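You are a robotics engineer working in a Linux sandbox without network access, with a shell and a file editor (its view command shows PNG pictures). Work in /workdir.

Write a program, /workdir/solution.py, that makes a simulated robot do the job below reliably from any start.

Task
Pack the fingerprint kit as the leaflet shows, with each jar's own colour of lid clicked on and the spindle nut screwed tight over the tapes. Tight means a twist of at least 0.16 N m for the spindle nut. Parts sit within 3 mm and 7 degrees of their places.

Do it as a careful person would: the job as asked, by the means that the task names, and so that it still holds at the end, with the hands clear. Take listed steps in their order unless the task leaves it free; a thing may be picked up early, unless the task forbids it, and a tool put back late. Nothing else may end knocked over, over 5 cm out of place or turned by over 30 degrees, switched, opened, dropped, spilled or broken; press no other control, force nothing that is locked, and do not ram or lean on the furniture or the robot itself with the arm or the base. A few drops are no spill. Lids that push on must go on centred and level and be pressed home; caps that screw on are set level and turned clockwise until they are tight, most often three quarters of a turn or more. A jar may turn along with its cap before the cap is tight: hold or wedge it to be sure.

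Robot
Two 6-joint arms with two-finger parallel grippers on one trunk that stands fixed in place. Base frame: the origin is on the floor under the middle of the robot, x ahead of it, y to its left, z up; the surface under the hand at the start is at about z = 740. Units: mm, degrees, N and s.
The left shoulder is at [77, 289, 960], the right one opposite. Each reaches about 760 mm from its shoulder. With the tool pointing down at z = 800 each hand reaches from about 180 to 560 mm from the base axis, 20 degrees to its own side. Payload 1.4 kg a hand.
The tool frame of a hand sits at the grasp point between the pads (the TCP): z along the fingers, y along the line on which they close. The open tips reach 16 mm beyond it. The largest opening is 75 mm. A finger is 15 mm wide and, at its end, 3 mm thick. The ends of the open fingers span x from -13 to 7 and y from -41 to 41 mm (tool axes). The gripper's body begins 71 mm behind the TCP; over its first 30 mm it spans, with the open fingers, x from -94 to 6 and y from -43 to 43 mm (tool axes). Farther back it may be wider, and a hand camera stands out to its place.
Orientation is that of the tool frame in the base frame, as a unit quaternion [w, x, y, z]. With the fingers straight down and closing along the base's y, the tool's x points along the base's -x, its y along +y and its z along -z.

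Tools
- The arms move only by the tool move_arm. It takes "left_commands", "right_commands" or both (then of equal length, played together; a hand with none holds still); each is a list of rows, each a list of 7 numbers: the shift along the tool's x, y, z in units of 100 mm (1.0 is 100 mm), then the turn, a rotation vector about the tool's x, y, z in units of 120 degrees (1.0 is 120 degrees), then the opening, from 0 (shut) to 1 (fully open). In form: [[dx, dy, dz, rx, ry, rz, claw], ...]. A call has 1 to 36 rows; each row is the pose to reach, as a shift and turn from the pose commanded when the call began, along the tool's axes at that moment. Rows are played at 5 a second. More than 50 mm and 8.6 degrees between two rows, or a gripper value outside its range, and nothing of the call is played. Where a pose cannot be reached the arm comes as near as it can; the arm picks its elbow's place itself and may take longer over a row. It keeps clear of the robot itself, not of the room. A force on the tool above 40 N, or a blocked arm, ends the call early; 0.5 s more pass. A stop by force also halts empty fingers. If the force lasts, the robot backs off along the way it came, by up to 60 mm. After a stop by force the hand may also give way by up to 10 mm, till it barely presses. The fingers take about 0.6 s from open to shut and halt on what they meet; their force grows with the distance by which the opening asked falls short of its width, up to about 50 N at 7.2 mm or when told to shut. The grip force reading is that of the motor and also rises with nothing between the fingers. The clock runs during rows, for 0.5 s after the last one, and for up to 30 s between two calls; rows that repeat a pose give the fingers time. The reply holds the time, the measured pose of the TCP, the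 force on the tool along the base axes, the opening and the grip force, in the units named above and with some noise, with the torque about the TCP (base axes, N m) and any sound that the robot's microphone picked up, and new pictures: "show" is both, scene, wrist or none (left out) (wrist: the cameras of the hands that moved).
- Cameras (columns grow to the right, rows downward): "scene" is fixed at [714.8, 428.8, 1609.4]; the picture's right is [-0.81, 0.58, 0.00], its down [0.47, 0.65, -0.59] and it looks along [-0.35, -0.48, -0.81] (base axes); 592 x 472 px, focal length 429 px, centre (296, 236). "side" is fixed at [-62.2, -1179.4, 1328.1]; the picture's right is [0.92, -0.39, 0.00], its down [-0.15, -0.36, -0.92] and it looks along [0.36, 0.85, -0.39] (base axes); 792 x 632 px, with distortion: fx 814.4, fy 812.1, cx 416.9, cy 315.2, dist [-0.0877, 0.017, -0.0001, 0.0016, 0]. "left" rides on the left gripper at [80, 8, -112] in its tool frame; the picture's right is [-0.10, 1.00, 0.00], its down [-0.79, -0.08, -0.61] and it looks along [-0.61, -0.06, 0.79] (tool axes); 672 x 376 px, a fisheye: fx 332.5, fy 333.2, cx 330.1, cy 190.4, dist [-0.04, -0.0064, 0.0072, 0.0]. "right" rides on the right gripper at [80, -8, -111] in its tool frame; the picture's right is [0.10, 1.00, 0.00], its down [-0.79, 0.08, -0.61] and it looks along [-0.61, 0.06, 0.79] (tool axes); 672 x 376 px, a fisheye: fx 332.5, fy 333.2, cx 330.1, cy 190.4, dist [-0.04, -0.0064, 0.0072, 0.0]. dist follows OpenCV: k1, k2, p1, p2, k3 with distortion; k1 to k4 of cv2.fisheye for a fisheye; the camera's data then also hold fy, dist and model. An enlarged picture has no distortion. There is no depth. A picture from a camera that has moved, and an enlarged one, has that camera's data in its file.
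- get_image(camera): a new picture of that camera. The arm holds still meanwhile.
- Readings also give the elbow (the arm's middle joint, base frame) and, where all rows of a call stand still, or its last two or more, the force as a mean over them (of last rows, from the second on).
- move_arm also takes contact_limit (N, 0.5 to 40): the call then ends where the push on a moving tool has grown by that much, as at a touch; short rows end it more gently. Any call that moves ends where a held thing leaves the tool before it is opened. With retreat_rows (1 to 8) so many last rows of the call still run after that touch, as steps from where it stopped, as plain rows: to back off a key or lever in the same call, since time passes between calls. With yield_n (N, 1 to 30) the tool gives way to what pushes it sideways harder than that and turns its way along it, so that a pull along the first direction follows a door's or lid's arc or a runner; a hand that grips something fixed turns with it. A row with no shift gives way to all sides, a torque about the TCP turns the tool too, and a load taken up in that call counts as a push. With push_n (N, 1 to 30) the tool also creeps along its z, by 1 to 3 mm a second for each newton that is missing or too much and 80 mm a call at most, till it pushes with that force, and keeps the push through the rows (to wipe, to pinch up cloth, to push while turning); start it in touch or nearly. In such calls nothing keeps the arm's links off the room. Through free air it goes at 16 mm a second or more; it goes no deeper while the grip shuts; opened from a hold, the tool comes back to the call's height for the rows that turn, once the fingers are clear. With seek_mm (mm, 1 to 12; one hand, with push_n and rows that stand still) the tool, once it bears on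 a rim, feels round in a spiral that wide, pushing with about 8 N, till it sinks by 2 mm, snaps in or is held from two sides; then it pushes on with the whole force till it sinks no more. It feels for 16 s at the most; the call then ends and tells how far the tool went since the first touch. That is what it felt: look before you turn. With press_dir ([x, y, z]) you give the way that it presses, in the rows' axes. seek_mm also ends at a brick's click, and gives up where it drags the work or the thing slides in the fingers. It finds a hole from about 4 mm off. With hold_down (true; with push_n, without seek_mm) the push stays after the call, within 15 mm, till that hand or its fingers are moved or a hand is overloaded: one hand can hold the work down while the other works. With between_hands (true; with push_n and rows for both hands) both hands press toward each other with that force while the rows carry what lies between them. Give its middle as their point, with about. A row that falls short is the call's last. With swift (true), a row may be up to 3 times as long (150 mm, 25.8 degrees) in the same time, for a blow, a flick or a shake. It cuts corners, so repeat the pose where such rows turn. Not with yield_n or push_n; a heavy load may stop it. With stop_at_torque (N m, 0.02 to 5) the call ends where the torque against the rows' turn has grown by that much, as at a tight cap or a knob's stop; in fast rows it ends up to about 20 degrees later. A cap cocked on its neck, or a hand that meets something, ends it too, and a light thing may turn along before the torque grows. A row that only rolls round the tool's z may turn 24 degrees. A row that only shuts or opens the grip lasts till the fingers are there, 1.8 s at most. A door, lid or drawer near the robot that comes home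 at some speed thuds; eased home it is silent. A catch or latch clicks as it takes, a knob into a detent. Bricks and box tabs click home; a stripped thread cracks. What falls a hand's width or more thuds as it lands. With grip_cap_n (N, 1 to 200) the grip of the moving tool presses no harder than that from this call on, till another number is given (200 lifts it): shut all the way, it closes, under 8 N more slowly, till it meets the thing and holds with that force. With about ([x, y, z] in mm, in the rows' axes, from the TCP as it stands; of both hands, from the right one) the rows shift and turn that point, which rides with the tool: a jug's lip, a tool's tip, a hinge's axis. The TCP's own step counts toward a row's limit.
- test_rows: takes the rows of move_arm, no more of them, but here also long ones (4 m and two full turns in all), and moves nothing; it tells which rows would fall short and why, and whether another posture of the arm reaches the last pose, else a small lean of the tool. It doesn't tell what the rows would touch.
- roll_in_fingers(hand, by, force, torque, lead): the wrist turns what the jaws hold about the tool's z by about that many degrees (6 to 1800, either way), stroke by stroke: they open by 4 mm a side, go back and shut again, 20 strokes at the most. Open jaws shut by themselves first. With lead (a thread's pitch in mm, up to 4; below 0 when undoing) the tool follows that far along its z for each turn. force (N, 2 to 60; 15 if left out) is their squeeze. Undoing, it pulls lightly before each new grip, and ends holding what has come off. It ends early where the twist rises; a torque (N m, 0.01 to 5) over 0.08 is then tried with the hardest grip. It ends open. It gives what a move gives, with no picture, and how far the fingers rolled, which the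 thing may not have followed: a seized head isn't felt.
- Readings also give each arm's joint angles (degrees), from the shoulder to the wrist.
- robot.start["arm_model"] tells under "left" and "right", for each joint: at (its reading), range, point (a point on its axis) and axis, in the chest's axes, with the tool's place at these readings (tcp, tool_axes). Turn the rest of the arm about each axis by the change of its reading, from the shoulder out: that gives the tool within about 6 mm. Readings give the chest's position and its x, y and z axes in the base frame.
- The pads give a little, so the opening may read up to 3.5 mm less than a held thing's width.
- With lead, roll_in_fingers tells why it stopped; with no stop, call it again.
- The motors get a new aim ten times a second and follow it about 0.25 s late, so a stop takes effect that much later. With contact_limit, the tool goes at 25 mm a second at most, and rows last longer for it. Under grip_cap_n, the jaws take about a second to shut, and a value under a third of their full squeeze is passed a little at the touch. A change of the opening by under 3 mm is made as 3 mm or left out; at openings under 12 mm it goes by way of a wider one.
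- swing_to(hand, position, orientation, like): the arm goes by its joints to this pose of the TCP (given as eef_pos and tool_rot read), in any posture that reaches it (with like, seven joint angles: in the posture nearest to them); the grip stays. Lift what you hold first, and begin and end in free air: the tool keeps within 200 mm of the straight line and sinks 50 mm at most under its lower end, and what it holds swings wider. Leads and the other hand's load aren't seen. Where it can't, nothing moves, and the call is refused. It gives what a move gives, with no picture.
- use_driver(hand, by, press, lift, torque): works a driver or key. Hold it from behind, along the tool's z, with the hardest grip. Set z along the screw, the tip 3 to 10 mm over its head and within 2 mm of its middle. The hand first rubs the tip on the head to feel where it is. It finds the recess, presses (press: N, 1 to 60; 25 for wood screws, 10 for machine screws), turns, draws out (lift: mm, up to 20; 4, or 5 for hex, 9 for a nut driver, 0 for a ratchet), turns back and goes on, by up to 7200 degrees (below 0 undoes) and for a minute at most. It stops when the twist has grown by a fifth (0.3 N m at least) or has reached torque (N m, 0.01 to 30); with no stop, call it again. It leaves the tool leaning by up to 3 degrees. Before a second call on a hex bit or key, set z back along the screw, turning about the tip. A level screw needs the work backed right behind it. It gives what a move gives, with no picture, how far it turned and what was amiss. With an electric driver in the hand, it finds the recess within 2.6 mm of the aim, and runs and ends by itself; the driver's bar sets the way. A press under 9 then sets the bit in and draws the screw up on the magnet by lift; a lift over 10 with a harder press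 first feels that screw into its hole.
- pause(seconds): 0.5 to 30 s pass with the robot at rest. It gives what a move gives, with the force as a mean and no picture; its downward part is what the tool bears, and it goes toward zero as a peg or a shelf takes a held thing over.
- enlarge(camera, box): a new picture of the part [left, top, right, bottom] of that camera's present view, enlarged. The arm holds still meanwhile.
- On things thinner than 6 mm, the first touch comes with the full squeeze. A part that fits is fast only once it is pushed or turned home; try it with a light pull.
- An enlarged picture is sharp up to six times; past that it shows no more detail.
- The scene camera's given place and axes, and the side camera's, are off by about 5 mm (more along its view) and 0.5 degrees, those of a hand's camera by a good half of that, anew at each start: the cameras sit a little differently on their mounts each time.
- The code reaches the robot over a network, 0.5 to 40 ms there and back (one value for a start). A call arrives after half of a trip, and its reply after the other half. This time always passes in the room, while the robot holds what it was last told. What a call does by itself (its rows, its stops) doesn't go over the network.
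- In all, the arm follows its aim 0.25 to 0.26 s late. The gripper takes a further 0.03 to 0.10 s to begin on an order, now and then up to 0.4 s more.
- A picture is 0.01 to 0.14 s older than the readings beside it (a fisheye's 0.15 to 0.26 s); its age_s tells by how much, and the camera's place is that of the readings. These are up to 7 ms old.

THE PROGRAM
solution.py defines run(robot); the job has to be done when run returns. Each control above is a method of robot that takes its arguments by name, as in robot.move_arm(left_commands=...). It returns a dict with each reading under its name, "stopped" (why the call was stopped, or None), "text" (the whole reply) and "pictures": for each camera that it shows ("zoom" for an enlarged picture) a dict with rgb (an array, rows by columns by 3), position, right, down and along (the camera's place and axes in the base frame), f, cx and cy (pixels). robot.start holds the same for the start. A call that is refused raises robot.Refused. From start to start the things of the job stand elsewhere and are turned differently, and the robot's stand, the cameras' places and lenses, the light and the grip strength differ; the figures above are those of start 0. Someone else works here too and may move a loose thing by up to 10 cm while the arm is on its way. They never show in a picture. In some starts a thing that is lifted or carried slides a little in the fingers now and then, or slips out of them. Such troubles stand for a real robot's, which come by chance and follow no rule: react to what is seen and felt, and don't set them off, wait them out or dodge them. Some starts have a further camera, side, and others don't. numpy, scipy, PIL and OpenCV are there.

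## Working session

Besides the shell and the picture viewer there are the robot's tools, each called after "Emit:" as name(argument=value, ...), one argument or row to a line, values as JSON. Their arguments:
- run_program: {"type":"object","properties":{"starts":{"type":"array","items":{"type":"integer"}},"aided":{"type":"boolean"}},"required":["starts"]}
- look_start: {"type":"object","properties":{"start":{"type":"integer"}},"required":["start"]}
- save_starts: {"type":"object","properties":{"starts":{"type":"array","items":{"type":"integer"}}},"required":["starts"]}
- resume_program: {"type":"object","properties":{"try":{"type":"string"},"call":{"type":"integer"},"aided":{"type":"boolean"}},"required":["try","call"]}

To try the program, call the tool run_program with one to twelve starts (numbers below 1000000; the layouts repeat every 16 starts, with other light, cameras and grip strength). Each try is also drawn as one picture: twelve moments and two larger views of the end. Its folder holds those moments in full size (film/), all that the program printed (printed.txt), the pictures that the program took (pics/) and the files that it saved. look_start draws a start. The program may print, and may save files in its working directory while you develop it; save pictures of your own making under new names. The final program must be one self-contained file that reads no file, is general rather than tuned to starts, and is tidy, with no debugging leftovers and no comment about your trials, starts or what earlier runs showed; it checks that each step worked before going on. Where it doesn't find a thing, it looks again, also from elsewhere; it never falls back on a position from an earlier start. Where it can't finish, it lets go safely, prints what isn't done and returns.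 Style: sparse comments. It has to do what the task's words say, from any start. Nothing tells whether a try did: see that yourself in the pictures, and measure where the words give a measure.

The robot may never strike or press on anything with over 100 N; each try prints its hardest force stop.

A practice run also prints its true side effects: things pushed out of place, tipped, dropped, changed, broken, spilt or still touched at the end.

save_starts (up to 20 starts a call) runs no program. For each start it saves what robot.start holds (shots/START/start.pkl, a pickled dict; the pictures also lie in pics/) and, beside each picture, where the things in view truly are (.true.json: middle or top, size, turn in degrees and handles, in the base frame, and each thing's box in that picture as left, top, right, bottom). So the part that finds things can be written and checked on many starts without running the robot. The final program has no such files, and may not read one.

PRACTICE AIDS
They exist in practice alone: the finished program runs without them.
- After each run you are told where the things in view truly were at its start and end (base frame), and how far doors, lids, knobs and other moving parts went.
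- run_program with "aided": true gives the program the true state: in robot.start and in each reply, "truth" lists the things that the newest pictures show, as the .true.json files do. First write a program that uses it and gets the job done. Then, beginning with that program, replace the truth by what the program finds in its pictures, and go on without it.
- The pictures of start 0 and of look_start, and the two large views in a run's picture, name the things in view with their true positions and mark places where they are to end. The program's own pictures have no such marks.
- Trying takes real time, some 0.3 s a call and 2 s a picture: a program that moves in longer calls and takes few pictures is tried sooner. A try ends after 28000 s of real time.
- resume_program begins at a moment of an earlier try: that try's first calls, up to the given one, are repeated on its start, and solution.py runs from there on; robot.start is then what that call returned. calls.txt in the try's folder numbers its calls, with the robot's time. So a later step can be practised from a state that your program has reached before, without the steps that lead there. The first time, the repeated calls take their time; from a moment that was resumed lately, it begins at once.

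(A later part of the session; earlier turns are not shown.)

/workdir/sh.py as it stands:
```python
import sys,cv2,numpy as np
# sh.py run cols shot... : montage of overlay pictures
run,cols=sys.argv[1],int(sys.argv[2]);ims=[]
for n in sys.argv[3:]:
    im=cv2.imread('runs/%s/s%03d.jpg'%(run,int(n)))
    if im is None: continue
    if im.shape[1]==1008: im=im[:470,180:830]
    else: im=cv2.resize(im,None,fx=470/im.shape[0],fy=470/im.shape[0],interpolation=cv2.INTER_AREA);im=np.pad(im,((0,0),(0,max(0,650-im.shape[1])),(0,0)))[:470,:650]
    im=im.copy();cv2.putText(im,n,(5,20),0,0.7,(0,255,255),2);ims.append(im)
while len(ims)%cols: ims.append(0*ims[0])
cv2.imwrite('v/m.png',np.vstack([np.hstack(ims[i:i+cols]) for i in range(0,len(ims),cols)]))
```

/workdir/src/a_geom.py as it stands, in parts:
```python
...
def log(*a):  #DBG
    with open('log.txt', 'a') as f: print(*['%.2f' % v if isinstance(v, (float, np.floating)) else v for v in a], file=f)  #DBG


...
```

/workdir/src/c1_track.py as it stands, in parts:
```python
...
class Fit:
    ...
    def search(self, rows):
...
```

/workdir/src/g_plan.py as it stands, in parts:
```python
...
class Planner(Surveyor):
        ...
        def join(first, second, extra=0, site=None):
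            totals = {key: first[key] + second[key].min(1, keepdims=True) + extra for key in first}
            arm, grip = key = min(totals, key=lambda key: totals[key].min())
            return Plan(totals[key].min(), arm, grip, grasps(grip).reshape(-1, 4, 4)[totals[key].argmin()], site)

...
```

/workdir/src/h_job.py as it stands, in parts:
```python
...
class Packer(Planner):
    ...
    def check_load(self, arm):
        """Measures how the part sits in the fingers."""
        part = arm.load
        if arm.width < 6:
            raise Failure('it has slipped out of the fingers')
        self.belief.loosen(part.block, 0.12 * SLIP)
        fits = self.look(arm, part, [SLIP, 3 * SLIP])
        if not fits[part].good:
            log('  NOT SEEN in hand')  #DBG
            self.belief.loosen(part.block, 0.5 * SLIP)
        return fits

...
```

```bash
cd /workdir && sed -n '/===== black cards/,/===== ink box/p' runs/032_start114/log.txt | grep 'shot\|right black cards' | cut -c1-150 | head -40;  python3 sh.py 032_start114 3 80 82 83 84 116 117 118 119 120
```

```text
      right black cards ok share 0.77 n 54 of 70 sur 1.41 [ 0.31 -0.43 -0.26 -0.06  0.    0.09]
      right black cards ok share 0.76 n 53 of 70 sur 0.86 [ 0.36 -0.45 -0.31  0.01 -0.04  0.4 ]
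   shot 121 t 452.10
      right black cards ok share 0.90 n 63 of 70 sur 1.17 [ 0.2  -0.55 -0.12 -0.07  0.01  0.12]
   shot 122 t 454.10
      right black cards ok share 0.82 n 60 of 56 sur 2.62 [-1.39  1.23 -0.77  0.07  1.49  0.38]
   shot 123 t 460.10
      right black cards ok share 0.59 n 44 of 77 sur 6.08 [ 0.54  0.11  0.    0.   -0.25 -0.25]
      right black cards ok share 0.70 n 56 of 77 sur 4.60 [-1.28 11.08  1.57  6.94  0.72 -0.23]
      right black cards ok share 0.74 n 43 of 77 sur 2.54 [-1.38 16.19 -3.93 16.1   1.63 -0.18]
   shot 124 t 465.40
      right black cards NO share 0.39 n 22 of 56 sur 2.24 [-0.07  0.01  0.09  0.25 -0.11  0.02]
      right black cards ok share 0.70 n 53 of 56 sur 3.81 [ 1.06 -5.97  2.29 -5.23 -0.99  0.57]
      right black cards ok share 0.74 n 55 of 56 sur 2.43 [ 1.02 -5.68  9.73 -6.27 -1.08  0.8 ]
   shot 125 t 468.50
   shot 126 t 468.50
   shot 127 t 468.50
      right black cards ok share 0.74 n 50 of 77 sur 3.85 [ 0.32 -0.53 -0.42 -1.04 -0.27 -0.24]
      right black cards ok share 0.60 n 46 of 77 sur 5.14 [-1.71  8.95  1.8   2.5   0.57 -0.52]
      right black cards ok share 0.68 n 38 of 77 sur 2.54 [-0.55 13.08  3.52  3.38 -0.58  0.84]
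   shot 128 t 476.10
      right black cards ok share 0.47 n 35 of 75 sur 1.87 [-0.13  0.16 -0.09  0.03 -0.03 -0.04]
      right black cards ok share 0.70 n 54 of 75 sur 1.62 [-0.53  2.23 -0.56  1.14  0.32  0.43]
      right black cards ok share 0.67 n 52 of 75 sur 0.57 [-0.53  2.45 -0.43  1.12  0.31  0.49]
   shot 129 t 478.60
      right black cards ok share 0.49 n 37 of 75 sur 2.24 [ 0.18 -0.29 -0.14  0.16 -0.04 -0.07]
      right black cards ok share 0.59 n 44 of 75 sur 2.60 [-1.06 -0.46 -0.2   0.28  1.01 -0.31]
      right black cards ok share 0.79 n 56 of 75 sur 3.11 [-0.95 13.06  8.58 16.69  0.72 -0.57]
   shot 130 t 480.80
   shot 131 t 480.80
   shot 132 t 480.80
      right black cards NO share 0.19 n 13 of 68 sur 0.87 [ 0.03 -0.16  0.07 -0.06  0.03 -0.01]
      right black cards ok share 0.84 n 53 of 68 sur 7.30 [ 1.77  9.61  5.43  9.99 -2.03 -0.02]
      right black cards ok share 0.90 n 47 of 68 sur 4.25 [ 1.43  8.98 15.5  12.78 -2.28 -0.07]
   shot 133 t 489.30
   shot 134 t 489.30
   shot 135 t 489.30
      right black cards ok share 0.89 n 49 of 55 sur 3.76 [-0.32  0.1  -0.11 -0.34  0.    0.  ]
   shot 136 t 492.40
   shot 137 t 492.40
```

View /workdir/v/m.png

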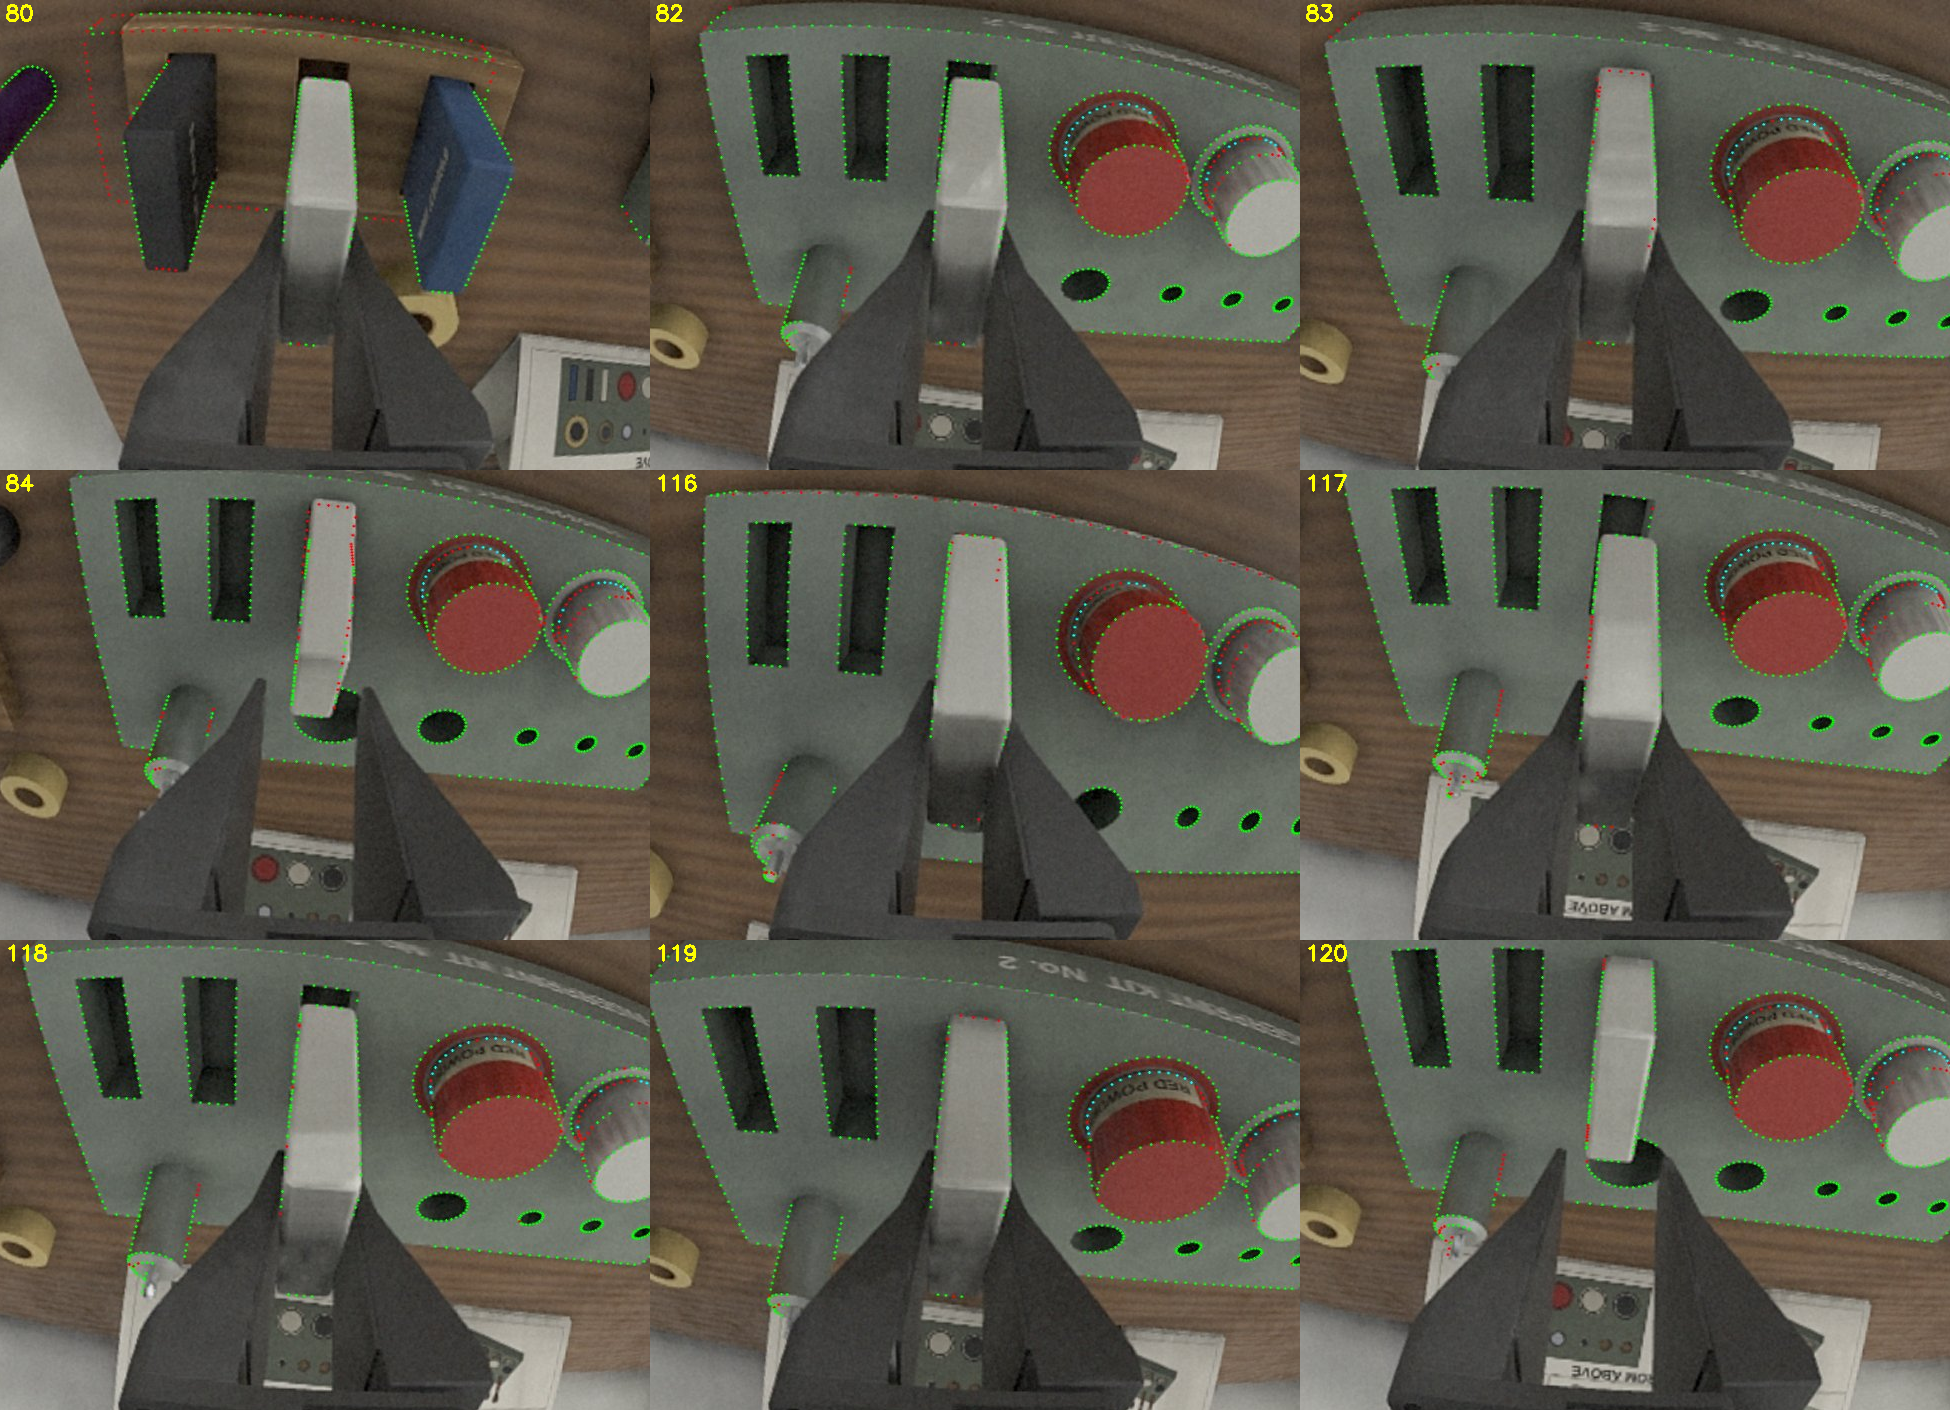

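```bash
cd /workdir && grep -l 'width=56' runs/0[23]*/log.txt; python3 sh.py 032_start114 3 122 123 124 125 127 128 129 130 133
```

```text
runs/032_start117/log.txt
```

View /workdir/v/m.png

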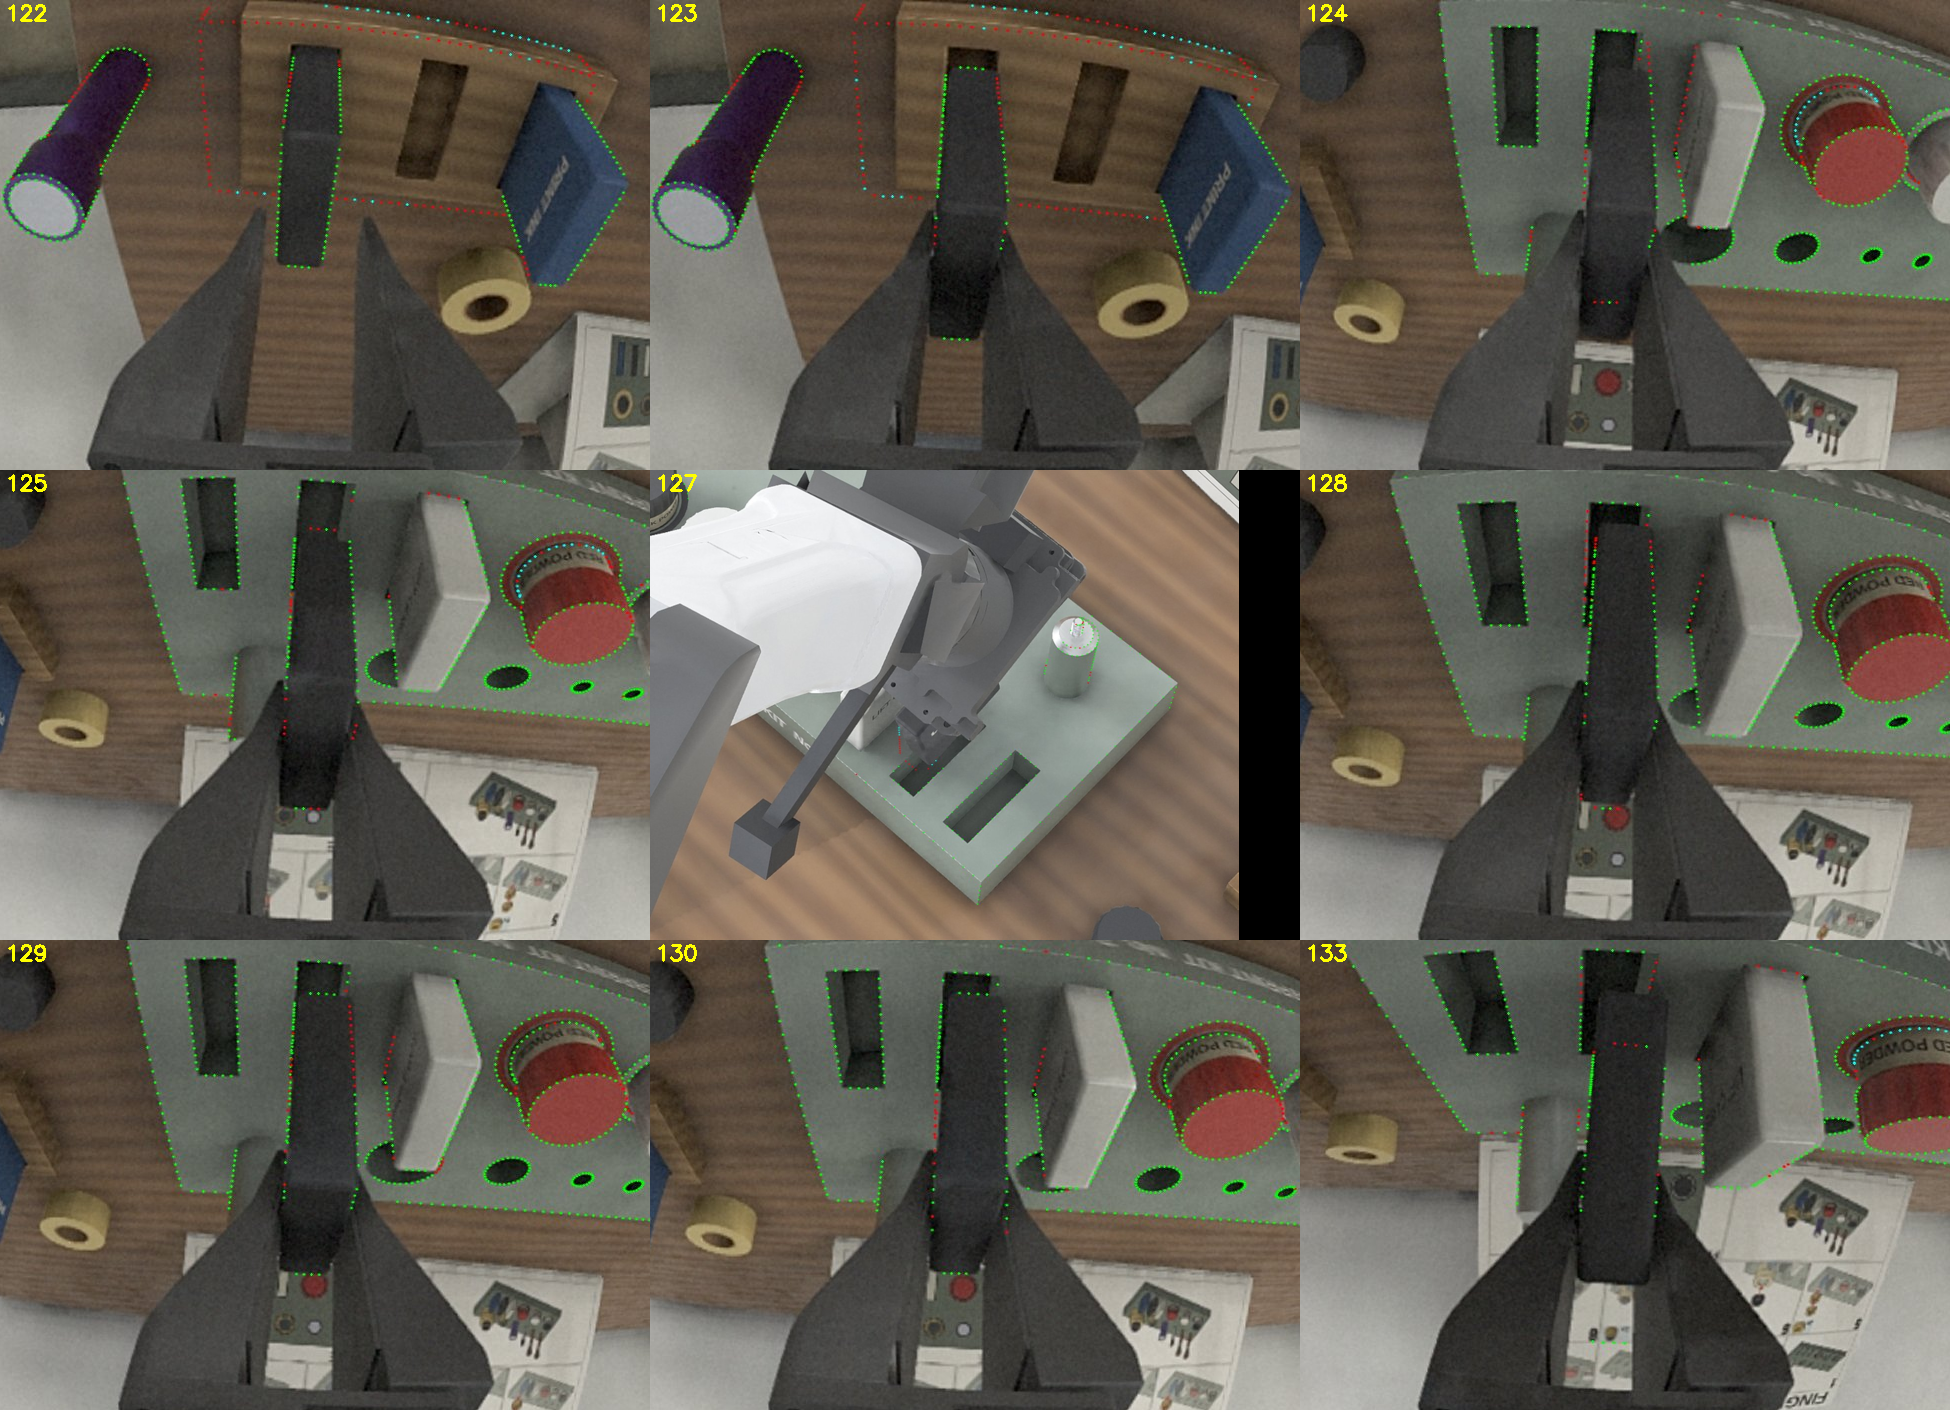

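```bash
cd /workdir && cat > st.py <<'E'
import sys,re,glob
# st.py run : one line per part and start
for d in sorted(glob.glob('runs/%s_start*'%sys.argv[1]),key=lambda s:int(s.split('start')[1])):
    if len(sys.argv)>2 and d.split('start')[1] not in sys.argv[2:]: continue
    print('##',d[5:]);cur=None;out=[]
    for l in open(d+'/log.txt'):
        if l.startswith('====='):
            cur=[' '.join(l.split()[1:-1])];out.append(cur)
        elif cur is None: continue
        elif l.startswith('plan'):
            m=re.search(r'([\d.]+) (left|right) Grip\(width=([\d.]+).*pitch (-?\d+)',l);cur.append('%s%s/%.0f%s%s'%(m[2][0].upper(),m[4],float(m[1]),'e' if m[3]=='56' else '','' if 'site None' in l else '>'))
        elif l.startswith('  RIM'): cur.append('RIM')
        elif 'NOT SEEN' in l: cur.append('ns')
        elif 'since the first touch' in l: cur.append('seek')
        elif l.startswith('FAILURE'): cur.append('F(%s)'%l.split(cur[0])[1].strip()[:24])
        elif l.startswith('strokes'): cur.append('strokes '+' '.join(l.split()[i] for i in (2,4,-1)))
        elif 'snap' in l and 'REPLY' in l: cur.append('snap')
        elif 'REPLY' in l: cur.append('<%s>'%re.sub(r'stopped in row \d+ \(\w+ hand\): ','',l.split("': '")[1])[:26] if "': '" in l else '<?>')
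    for c in out:
        r=[]
        for x in c[1:]:
            if r and r[-1][0]==x: r[-1][1]+=1
            else: r.append([x,1])
        s=' '.join(x+('*%d'%n if n>1 else '') for x,n in r)
        if len(r)>1+('lid' in c[0]) or '-a' in sys.argv: print('  ',c[0]+':',s[:330])
E
python3 st.py 032 112 113 114 115 116 117 119
```

```text
## 032_start112
   red jar: L15/8 F(it is not where it was s) L20/10
   spindle nut: R25/6 strokes right 40.00 132.00 <the torque grew by the amo>*2
   outer brush: L-0/0 RIM*5
## 032_start113
   red lid: L10/9 RIM*3 snap
   white cards: R30/6 RIM
   ink box: R30/6 RIM*2
   lower tape: R-5/5 F(it is not where it was s) R-5/5
   upper tape: R-0/3 F(it is not where it was s) R-5/3
   spindle nut: R10/4 strokes right -0.00 192.00 <the torque grew by the amo>*2
   loupe: R5/1 F(the caddy is not where i)
   outer brush: L45/9 RIM
## 032_start114
   white cards: R10/2 F(it does not sit right) R-10/0
   black cards: R15/3 RIM*2 F(it does not sit right) R-0/0 RIM F(it does not sit right) R-0/1 F(its place is out of reac)*3 R-0/1 RIM*4 F(it does not sit right) R-0/0 F(it is not where it was s)
   ink box: R10/2 RIM F(it does not sit right) R-0/1 RIM
   upper tape: R30/7 <the force on the tool pass> <1, the hardest at 40 N'} [>*2
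   spindle nut: R10/5 <1, the hardest at 40 N'} [>*12 strokes right 10.00 192.00 <1, the hardest at 40 N'} [>*46 <the torque grew by the amo> <1, the hardest at 40 N'} [>*3 <the torque grew by the amo> <1, the hardest at 40 N'} [>*2
   torch: R25/4 <1, the hardest at 40 N'} [>*12
   loupe: R5/2 <1, the hardest at 40 N'} [>*12
   outer brush: L20/3 <1, the hardest at 40 N'} [>*22 RIM <1, the hardest at 40 N'} [>*10 RIM <1, the hardest at 40 N'} [>*10 RIM <1, the hardest at 40 N'} [>*10 RIM <1, the hardest at 40 N'} [>*6 RIM <1, the hardest at 40 N'} [>*10 RIM <1, the hardest at 40 N'} [>*7
   inner brush: L25/4 <1, the hardest at 40 N'} [>*14
   wand: L35/10 <1, the hardest at 40 N'} [>*17
## 032_start115
   ink box: R-0/1 RIM
   spindle nut: R35/8 strokes right -5.00 192.00 <the torque grew by the amo>*2
   torch: R-5/0 F(the way there is blocked)*2 R-5/0
   loupe: R-0/2 F(it is not where it was s) R-0/2 F(it is not where it was s) R-0/2 F(it is not where it was s) R-0/2 F(it is not where it was s) R-0/2 F(it is not where it was s) R-0/2 F(it is not where it was s) R-0/2 F(it is not where it was s) R-0/2 F(it is not where it was s)
   outer brush: L5/0 RIM
   wand: L-5/2 F(it did not stay in its p) R30/4 F(it is not where it was s) R25/4 F(it is not where it was s) R-5/3 F(it is not where it was s) R30/4 F(it is not where it was s) R30/4 F(it is not where it was s) R20/3 F(it is not where it was s) R25/4 F(it is not where it was s)
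## 032_start116
   black jar: R-5/8 F(it is not where it was s) R-5/8
   black lid: R10/10 RIM snap
   white lid: L30/13 RIM snap
   red lid: R15/11 RIM snap
   white cards: R25/4 RIM
   spindle nut: R15/6 strokes left -0.00 192.00 <the torque grew by the amo>*2
   torch: R-5/1 RIM*3 F(it does not sit right) R-0/0
   loupe: R10/3 F(its place is out of reac)*2 <the force on the tool pass> <1, the hardest at 50 N'} [>*3 R10/3 <1, the hardest at 50 N'} [>*25
   outer brush: L40/8 <1, the hardest at 50 N'} [>*18 RIM <1, the hardest at 50 N'} [>*13
   inner brush: L35/6 <1, the hardest at 50 N'} [>*15 RIM <1, the hardest at 50 N'} [>*13
   wand: L25/4 <1, the hardest at 50 N'} [>*21
## 032_start117
   white lid: R30/13 RIM snap
   red lid: L40/15 <the force on the tool pass> F(the arm was stopped on i) <1, the hardest at 58 N'} [>*21 L40/15 <the force on the tool pass> F(the arm was stopped on i) <2, the hardest at 58 N'} [>*21 L40/15 <2, the hardest at 58 N'} [>*9 snap <2, the hardest at 58 N'} [>*3
   white cards: R50/13 <2, the hardest at 58 N'} [>*3 F(it is not where it was s) <2, the hardest at 58 N'} [>*21 R50/13 <2, the hardest at 58 N'} [>*2 F(it is not where it was s) <2, the hardest at 58 N'} [>*21 R50/13 <2, the hardest at 58 N'} [>*2 F(it is not where it was s) <2, the hardest at 58 N'} [>*21 R50/13 <2, the hardest at 58 N'} [>*
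   black cards: R55/18 <2, the hardest at 58 N'} [>*24
   ink box: R-5/15e> <2, the hardest at 58 N'} [>*10 L30/6 <2, the hardest at 58 N'} [>*15
   lower tape: L15/6 <2, the hardest at 58 N'} [>*14
   upper tape: R40/9 <2, the hardest at 58 N'} [>*19
   spindle nut: R50/16 <2, the hardest at 58 N'} [>*18 strokes left 20.00 156.00 <2, the hardest at 58 N'} [>*60 <the torque grew by the amo> <2, the hardest at 58 N'} [>*3 <the torque grew by the amo> <2, the hardest at 58 N'} [>*2
   torch: R25/4 <2, the hardest at 58 N'} [>*16 RIM <2, the hardest at 58 N'} [>*10 RIM <2, the hardest at 58 N'} [>*13
   loupe: R30/7 <2, the hardest at 58 N'} [>*24
   outer brush: L50/10 <2, the hardest at 58 N'} [>*2 F(it is not where it was s) <2, the hardest at 58 N'} [>*19 L50/10 <2, the hardest at 58 N'} [> F(it is not where it was s) <2, the hardest at 58 N'} [>*21 L50/10 <2, the hardest at 58 N'} [> F(it is not where it was s) <2, the hardest at 58 N'} [>*21 L50/10 <2, the hardest at 58 N'} [> F(it
   inner brush: L45/8 <2, the hardest at 58 N'} [> F(it is not where it was s) <2, the hardest at 58 N'} [>*19 L45/8 <2, the hardest at 58 N'} [> F(it is not where it was s) <2, the hardest at 58 N'} [>*21 L45/8 <2, the hardest at 58 N'} [> F(it is not where it was s) <2, the hardest at 58 N'} [>*19 L45/8 <2, the hardest at 58 N'} [> F(it is no
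   wand: L35/6 <2, the hardest at 58 N'} [>*19
## 032_start119
   black lid: R-5/10 RIM snap
   spindle nut: R-0/4 strokes right -0.00 192.00 <the torque grew by the amo>*2
   torch: R35/6 RIM*2
   outer brush: L40/8 RIM*4
```

```bash
cd /workdir && sed -i "s/        elif 'REPLY' in l: cur/        elif 'REPLY' in l and 'stopped' not in l and 'heard' not in l: pass\n        elif 'REPLY' in l: cur/" st.py && grep -m2 'hardest' runs/032_start116/log.txt | cut -c1-400
cat > pt.sh <<'E'
#!/bin/bash
# pt.sh run_start 'part' [-v] : the log of one part
f=runs/$1/log.txt
if [ "$3" = -v ]; then awk -v p="===== $2" 'index($0,"=====")==1{on=index($0,p)==1} on' $f | grep -v "REPLY {'force stops\|^direct" | grep -v '^      ' --line-buffered -e XXXX | cut -c1-150 >/dev/null
awk -v p="===== $2" -v n="$2" 'index($0,"=====")==1{on=index($0,p)==1} on && (substr($0,1,6)!="      " || index($0,n) || index($0," caddy "))' $f | grep -v "REPLY {'force stops\|^direct" | cut -c1-140
else awk -v p="===== $2" 'index($0,"=====")==1{on=index($0,p)==1} on' $f | grep -v "^      \|REPLY {'force stops\|^direct\|^   shot\|^found\|travel" | cut -c1-150; fi
E
chmod +x pt.sh; ./pt.sh 032_start112 'outer brush'; ./pt.sh 032_start113 'red lid'
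```

```text
    REPLY {'stopped': 'stopped in row 2 (right hand): the force on the tool passed its limit at 50 N (the readings are from after the stop); the commanded pose is now the measured one', 'stops so far': '1, the hardest at 50 N', 'stopped in row 2 (right hand)': 'the force on the tool passed its limit at 50 N (the readings are from after the stop); the commanded pose is now the measured one'} ['stop
    REPLY {'stops so far': '1, the hardest at 50 N'} ['stops so far: 1, the hardest at 50 N']
===== outer brush 107.91
plan outer brush 0.10 left Grip(width=24, tips=112, heading=None) pitch -0.00 heading -12.00 site None q [ 8.05 43.41 69.14 69.66 90.55 -1.43]
  colour 0.44
    lower [0.92 1.72 0.36] dq [ 0.29  0.36  3.75 -4.03  0.    0.  ] err [ 0.24 -0.12  0.24  0.01  0.01  0.08]
  colour 0.44
    lower [ 0.73  1.49 -0.94] dq [ 0.26  0.73  6.13 -6.88  0.    0.  ] err [ 0.24 -0.21  0.15 -0.01  0.01 -0.01]
    lower [1.89 1.3  2.13] dq [ 0.19 -0.01  1.39 -1.48  0.    0.  ] err [ 0.22 -0.36  0.85 -0.43 -0.01  0.01]
    lower [1.1  1.62 1.12] dq [ 0.22  0.25  1.15 -1.33  0.    0.  ] err [ 0.24 -0.05  0.11  0.13 -0.    0.06]
    lower [ 3.1   1.52 -2.64] dq [ 0.25  0.12  1.48 -1.25  0.    0.  ] err [ 0.27 -0.73  0.57  0.36 -0.01 -0.04]
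  off [-2.7   2.1   2.64 -0.15 -0.12  0.33]
  gripped 22.10
  in hand [-4.76 -2.52  2.65 -1.31  1.13  0.35] 22.10
  bring 1 0.11 -55.15 [58.66 31.62 87.51 62.04 92.08  6.06]
  align [ 1.07  4.26 45.39] 0.29 +- [0.25 0.14 0.51 0.09 0.14 0.81] force [ 3.5 -4.9 -0.5]
    lower [ 0.45  2.74 -2.06] dq [ 0.46  0.69  1.27 -2.24  0.    0.  ] err [ 0.19 -0.12 -0.54  0.25 -0.1   0.  ]
  align [ 2.    3.07 33.08] 0.25 +- [0.27 0.15 0.47 0.12 0.15 0.82] force [-1.2  2.6  1.1]
    lower [ 1.16  1.92 -1.98] dq [ 0.49  0.51  1.05 -1.72  0.    0.  ] err [ 0.28  0.03 -0.52  0.4  -0.03  0.02]
    lower [ 0.    2.89 -0.76] dq [ 0.18  0.37  0.71 -1.2   0.    0.  ] err [ 0.18  0.23 -0.72  0.36 -0.05 -0.  ]
    lower [0.21 1.76 0.65] dq [ 0.21  0.51  0.44 -1.04  0.    0.  ] err [ 0.12  0.2  -0.42  0.17  0.01 -0.04]
    lower [-0.94  2.51 -0.73] dq [ 0.17  0.34  1.1  -1.49  0.    0.  ] err [ 0.1  -0.35  0.17 -0.36  0.04 -0.09]
  entered [-3.23  8.35 14.51] 14 force [ 0.7 -1.9  8.5]
  align [-0.53  4.18 20.8 ] 0.95 +- [0.49 0.21 0.52 0.13 0.26 1.51] force [ 0.7 -1.9  8.5]
  watched [-1.08  5.75 21.88]
  RIM
  align [ 0.4   2.41 43.97] 0.43 +- [0.32 0.14 0.26 0.07 0.16 1.49] force [-3.5  5.3 -0.9]
    lower [ 0.05  2.77 -0.45] dq [ 0.21  0.23  1.63 -2.22  0.    0.  ] err [ 0.28 -0.16 -0.04 -0.18  0.09 -0.02]
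  align [ 0.67  3.35 34.32] 0.68 +- [0.24 0.13 0.28 0.07 0.12 1.49] force [ 0.8 -0.2  2.6]
    lower [ 0.49  3.1  -1.04] dq [ 0.32  0.09  1.88 -2.61  0.    0.  ] err [ 0.25 -0.07 -0.21 -0.12 -0.02  0.02]
    lower [ 0.23  2.97 -0.12] dq [ 0.31  0.23  1.12 -1.6   0.    0.  ] err [ 0.26 -0.03 -0.27 -0.03  0.05 -0.03]
    lower [0.67 2.4  0.01] dq [ 0.28  0.2   1.08 -1.52  0.    0.  ] err [ 0.28 -0.35  0.25 -0.34  0.01  0.  ]
    lower [ 0.86  2.24 -1.08] dq [ 0.23  0.17  1.15 -1.61  0.    0.  ] err [ 0.33 -0.18 -0.26  0.19 -0.03 -0.  ]
  entered [-0.77  5.45 15.59] 14 force [-0.1  0.2  5.9]
  align [ 0.88  3.77 21.01] 0.48 +- [0.24 0.15 0.5  0.09 0.14 1.96] force [-0.1  0.2  5.9]
  RIM
  align [ 1.29  2.74 42.49] 0.39 +- [0.23 0.13 0.41 0.08 0.12 1.96] force [-1.7  2.7 -1.1]
    lower [-0.14  1.64 -0.6 ] dq [ 0.1   0.53  0.87 -1.51  0.    0.  ] err [ 0.12 -0.31  0.05 -0.09  0.02 -0.04]
  align [ 1.68  2.32 34.7 ] 0.41 +- [0.25 0.14 0.49 0.09 0.14 2.  ] force [-0.3  1.2  2.5]
    lower [ 0.86  0.55 -1.21] dq [ 0.13  0.45  1.49 -2.12  0.    0.  ] err [ 0.14 -0.24  0.09  0.04  0.    0.06]
  entered [-0.89  7.53 14.47] 14 force [ 1.3 -2.2  5.2]
  align [ 2.64 -0.11 21.15] 3.14 +- [0.33 0.16 0.48 0.09 0.17 2.36] force [ 1.3 -2.2  5.2]
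  RIM
  align [ 0.71  3.3  45.3 ] 1.38 +- [0.23 0.14 0.48 0.09 0.14 2.39] force [-4.   6.1 -1.5]
    lower [ 0.06  2.22 -0.36] dq [ 0.25 -1.26  4.07 -4.13  0.    0.  ] err [ 0.11  0.16 -0.29  0.14  0.04  0.03]
  align [ 0.31  3.79 33.92] 0.55 +- [0.27 0.15 0.52 0.1  0.16 2.42] force [ 2.8 -5.4 -0.9]
    lower [1.87 0.15 0.67] dq [ 0.21  0.45  1.26 -1.98  0.    0.  ] err [ 0.33  0.02 -0.02  0.11  0.05  0.02]
    lower [1.33 0.92 0.72] dq [ 0.21  0.55  0.52 -0.81  0.    0.  ] err [ 0.22  0.22 -0.38  0.35 -0.    0.01]
    lower [0.81 1.54 0.15] dq [ 0.21  0.74  0.15 -0.76  0.    0.  ] err [ 0.17  0.27 -0.62  0.47  0.    0.03]
    lower [ 0.45  2.03 -0.78] dq [ 0.21  0.41  0.52 -1.16  0.    0.  ] err [ 0.21 -0.07 -0.23  0.14  0.05 -0.  ]
  entered [-2.18  7.35 15.9 ] 14 force [ 1.1 -0.9  5.6]
  align [ 0.55  3.45 20.94] 1.54 +- [0.27 0.15 0.52 0.1  0.16 2.73] force [ 1.1 -0.9  5.6]
  RIM
  align [-0.53  1.15 44.43] 0.57 +- [0.23 0.15 0.58 0.14 0.15 2.75] force [-3.1  3.9 -0.5]
    lower [0.26 1.22 0.97] dq [ 0.25 -0.23  2.4  -2.68  0.    0.  ] err [ 0.17  0.13  0.11 -0.15  0.08 -0.03]
  align [-0.53  1.28 35.93] 0.28 +- [0.21 0.13 0.43 0.11 0.12 2.75] force [ 3.2 -7.1  0. ]
    lower [1.1  0.97 0.02] dq [ 0.27  0.6   1.53 -2.18  0.    0.  ] err [ 0.15  0.04 -0.23  0.17 -0.08 -0.06]
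  entered [-4.69  7.12 15.65] 14 force [-3.8  5.7  5.7]
  align [-0.69  2.37 21.45] 1.97 +- [0.22 0.15 0.56 0.14 0.15 3.02] force [-3.8  5.7  5.7]
  RIM
  align [ 0.23 -0.08 43.86] 0.21 +- [0.19 0.12 0.43 0.1  0.11 3.02] force [-3.5  6.4 -0.9]
    lower [0.84 1.52 0.16] dq [ 0.23  0.94  0.51 -1.22  0.    0.  ] err [ 0.14  0.17 -0.3   0.21 -0.07  0.01]
  align [ 0.39 -0.19 34.75] 0.07 +- [0.19 0.11 0.35 0.09 0.1  3.02] force [-0.1  0.4  1.9]
    lower [ 0.23  1.58 -1.21] dq [ 0.23  0.6   1.21 -1.86  0.    0.  ] err [ 0.08 -0.1  -0.18  0.08  0.02 -0.05]
    lower [0.27 1.29 1.22] dq [ 0.15  0.49  0.31 -0.92  0.    0.  ] err [ 0.13 -0.02  0.04 -0.17  0.   -0.06]
  entered [-1.21  0.01 13.77] 14 force [-0.8  2.6  1.6]
  align [ 0.3  -0.56 14.19] 0.14 +- [0.35 0.17 0.45 0.11 0.2  3.05] force [-0.8  2.6  1.6]
  down [-0.67  2.9  -0.48] force [-0.1 -1.4  4. ]
  seated True False [-0.61  2.2  -0.14] 1.18 caddy [384.03 -37.64 774.04]
===== red lid 52.61
plan red lid 9.18 left Grip(width=44.8, tips=2.5, heading=None) pitch 10.00 heading -12.00 site None q [14.5  60.55 62.39 43.67 89.28  3.6 ]
    lower [-0.97  0.56 -0.23] dq [-0.04  2.03  1.24 -2.96  0.    0.75] err [ 0.04  0.24 -0.55  0.4   0.03  0.14]
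    lower [ 0.81 -0.4   0.6 ] dq [-0.05  2.25  0.94 -3.33  0.    0.  ] err [-0.03 -0.14  0.43 -0.29 -0.01  0.01]
  off [-0.96 -0.26 -0.44 -0.19 -0.04  0.1 ]
  gripped 42.90
  in hand [-0.81  0.26 -0.4  -0.05  0.2   0.04] 42.90
  bring 1 0.72 -29.90 [29.33 50.13 70.65 45.55 88.65  1.05]
  align [-1.14 -3.45 37.26] 0.25 +- [0.16 0.1  0.18 0.2  0.19 0.71] force [-6.8  3.9 -0.3]
    lower [-0.07  1.51 -0.9 ] dq [ 0.44  1.07  1.38 -2.46  0.    0.  ] err [ 0.08 -0.11 -0.08  0.04  0.16 -0.  ]
  align [-0.36 -0.09 21.83] 0.15 +- [0.16 0.09 0.19 0.18 0.18 0.72] force [ 1.7 -1.3  0.5]
    lower [ 0.95 -0.71  0.12] dq [ 0.04  0.34  1.46 -1.94  0.    0.  ] err [-0.   -0.18  0.32 -0.06  0.02 -0.08]
  entered [-1.6   0.67  5.55] 2 force [ 3.1 -1.7 10.5]
  align [-0.87  0.14  7.75] 8.65 +- [0.27 0.12 0.22 0.23 0.2  1.45] force [ 3.1 -1.7 10.5]
  RIM
  align [ 1.04  0.29 31.22] 2.29 +- [0.24 0.1  0.18 0.2  0.18 1.5 ] force [ 7.5 -3.7 -0.6]
    lower [-0.23 -0.04 -0.55] dq [ 0.16 -1.18  4.42 -5.46  0.65  0.  ] err [ 0.03 -0.2   0.24 -0.26  0.13  0.09]
  align [ 0.52  0.53 22.71] 0.31 +- [0.2  0.09 0.15 0.15 0.15 1.5 ] force [ 7.1 -2.8 -1. ]
    lower [1.05 0.04 1.29] dq [-0.09  0.74  1.18 -2.09  0.    0.  ] err [ 0.03 -0.22  0.35 -0.29 -0.38 -0.01]
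  entered [-0.85  0.24  5.81] 2 force [ 0.1 -0.5 14.8]
  align [-1.2   0.1   8.93] 4.39 +- [0.31 0.13 0.2  0.21 0.19 1.54] force [ 0.1 -0.5 14.8]
  RIM
  align [ 1.1  -0.85 30.48] 1.05 +- [0.22 0.1  0.14 0.15 0.15 1.53] force [ 6.4 -3.6 -1.3]
    lower [-0.83 -1.25  0.6 ] dq [-0.19  0.46  1.41 -2.74  0.    0.  ] err [ 0.07  0.03 -0.3   0.26  0.03  0.04]
  align [-0.5   0.35 23.45] 0.71 +- [0.2  0.09 0.13 0.13 0.15 1.53] force [-1.4  0.4  2.6]
    lower [ 0.05 -0.17 -0.2 ] dq [-0.19  1.16  0.72 -1.74  0.    0.  ] err [-0.04 -0.01 -0.05  0.11 -0.03 -0.03]
  entered [-1.96 -0.66  6.58] 2 force [-0.9  0.4 14.4]
  align [-1.79 -0.46  9.43] 2.02 +- [0.3  0.12 0.17 0.19 0.17 1.58] force [-0.9  0.4 14.4]
  RIM
  align [-0.16 -2.75 30.26] 0.82 +- [0.22 0.09 0.14 0.14 0.15 1.58] force [ 2.9 -1.8 -2.4]
    lower [-0.55  0.54 -0.1 ] dq [ 0.24  0.23  1.81 -2.86  0.   -0.58] err [ 0.06 -0.16 -0.03  0.02  0.07  0.  ]
  align [ 0.89 -2.39 22.53] 0.36 +- [0.2  0.08 0.12 0.12 0.14 1.58] force [0.2 0.5 2.3]
    lower [0.54 0.01 0.34] dq [ 0.05  0.98  1.01 -2.33  0.    0.  ] err [ 0.02 -0.14  0.38 -0.39 -0.05  0.06]
  entered [ 0.69 -1.55  2.33] 2 force [-0.3  0.4  2.4]
  align [ 0.26 -0.73  2.6 ] 0.26 +- [0.2  0.09 0.12 0.11 0.13 1.58] force [-0.3  0.4  2.4]
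  press 14 [ 2.16 -1.52 -0.94] 0.35 [-2.2  1.3 10.6] [ 0.03  0.04 -0.01]
    REPLY {'heard': 'snap'} ['heard: snap']
  press 22 [ 4.44 -2.7  -4.96] 0.63 [-0.1  0.6 22.1] [0.08 0.18 0.01]
  seated True False [-0.33 -0.56  0.09] 0.17 caddy [478.85  29.85 774.1 ]
```

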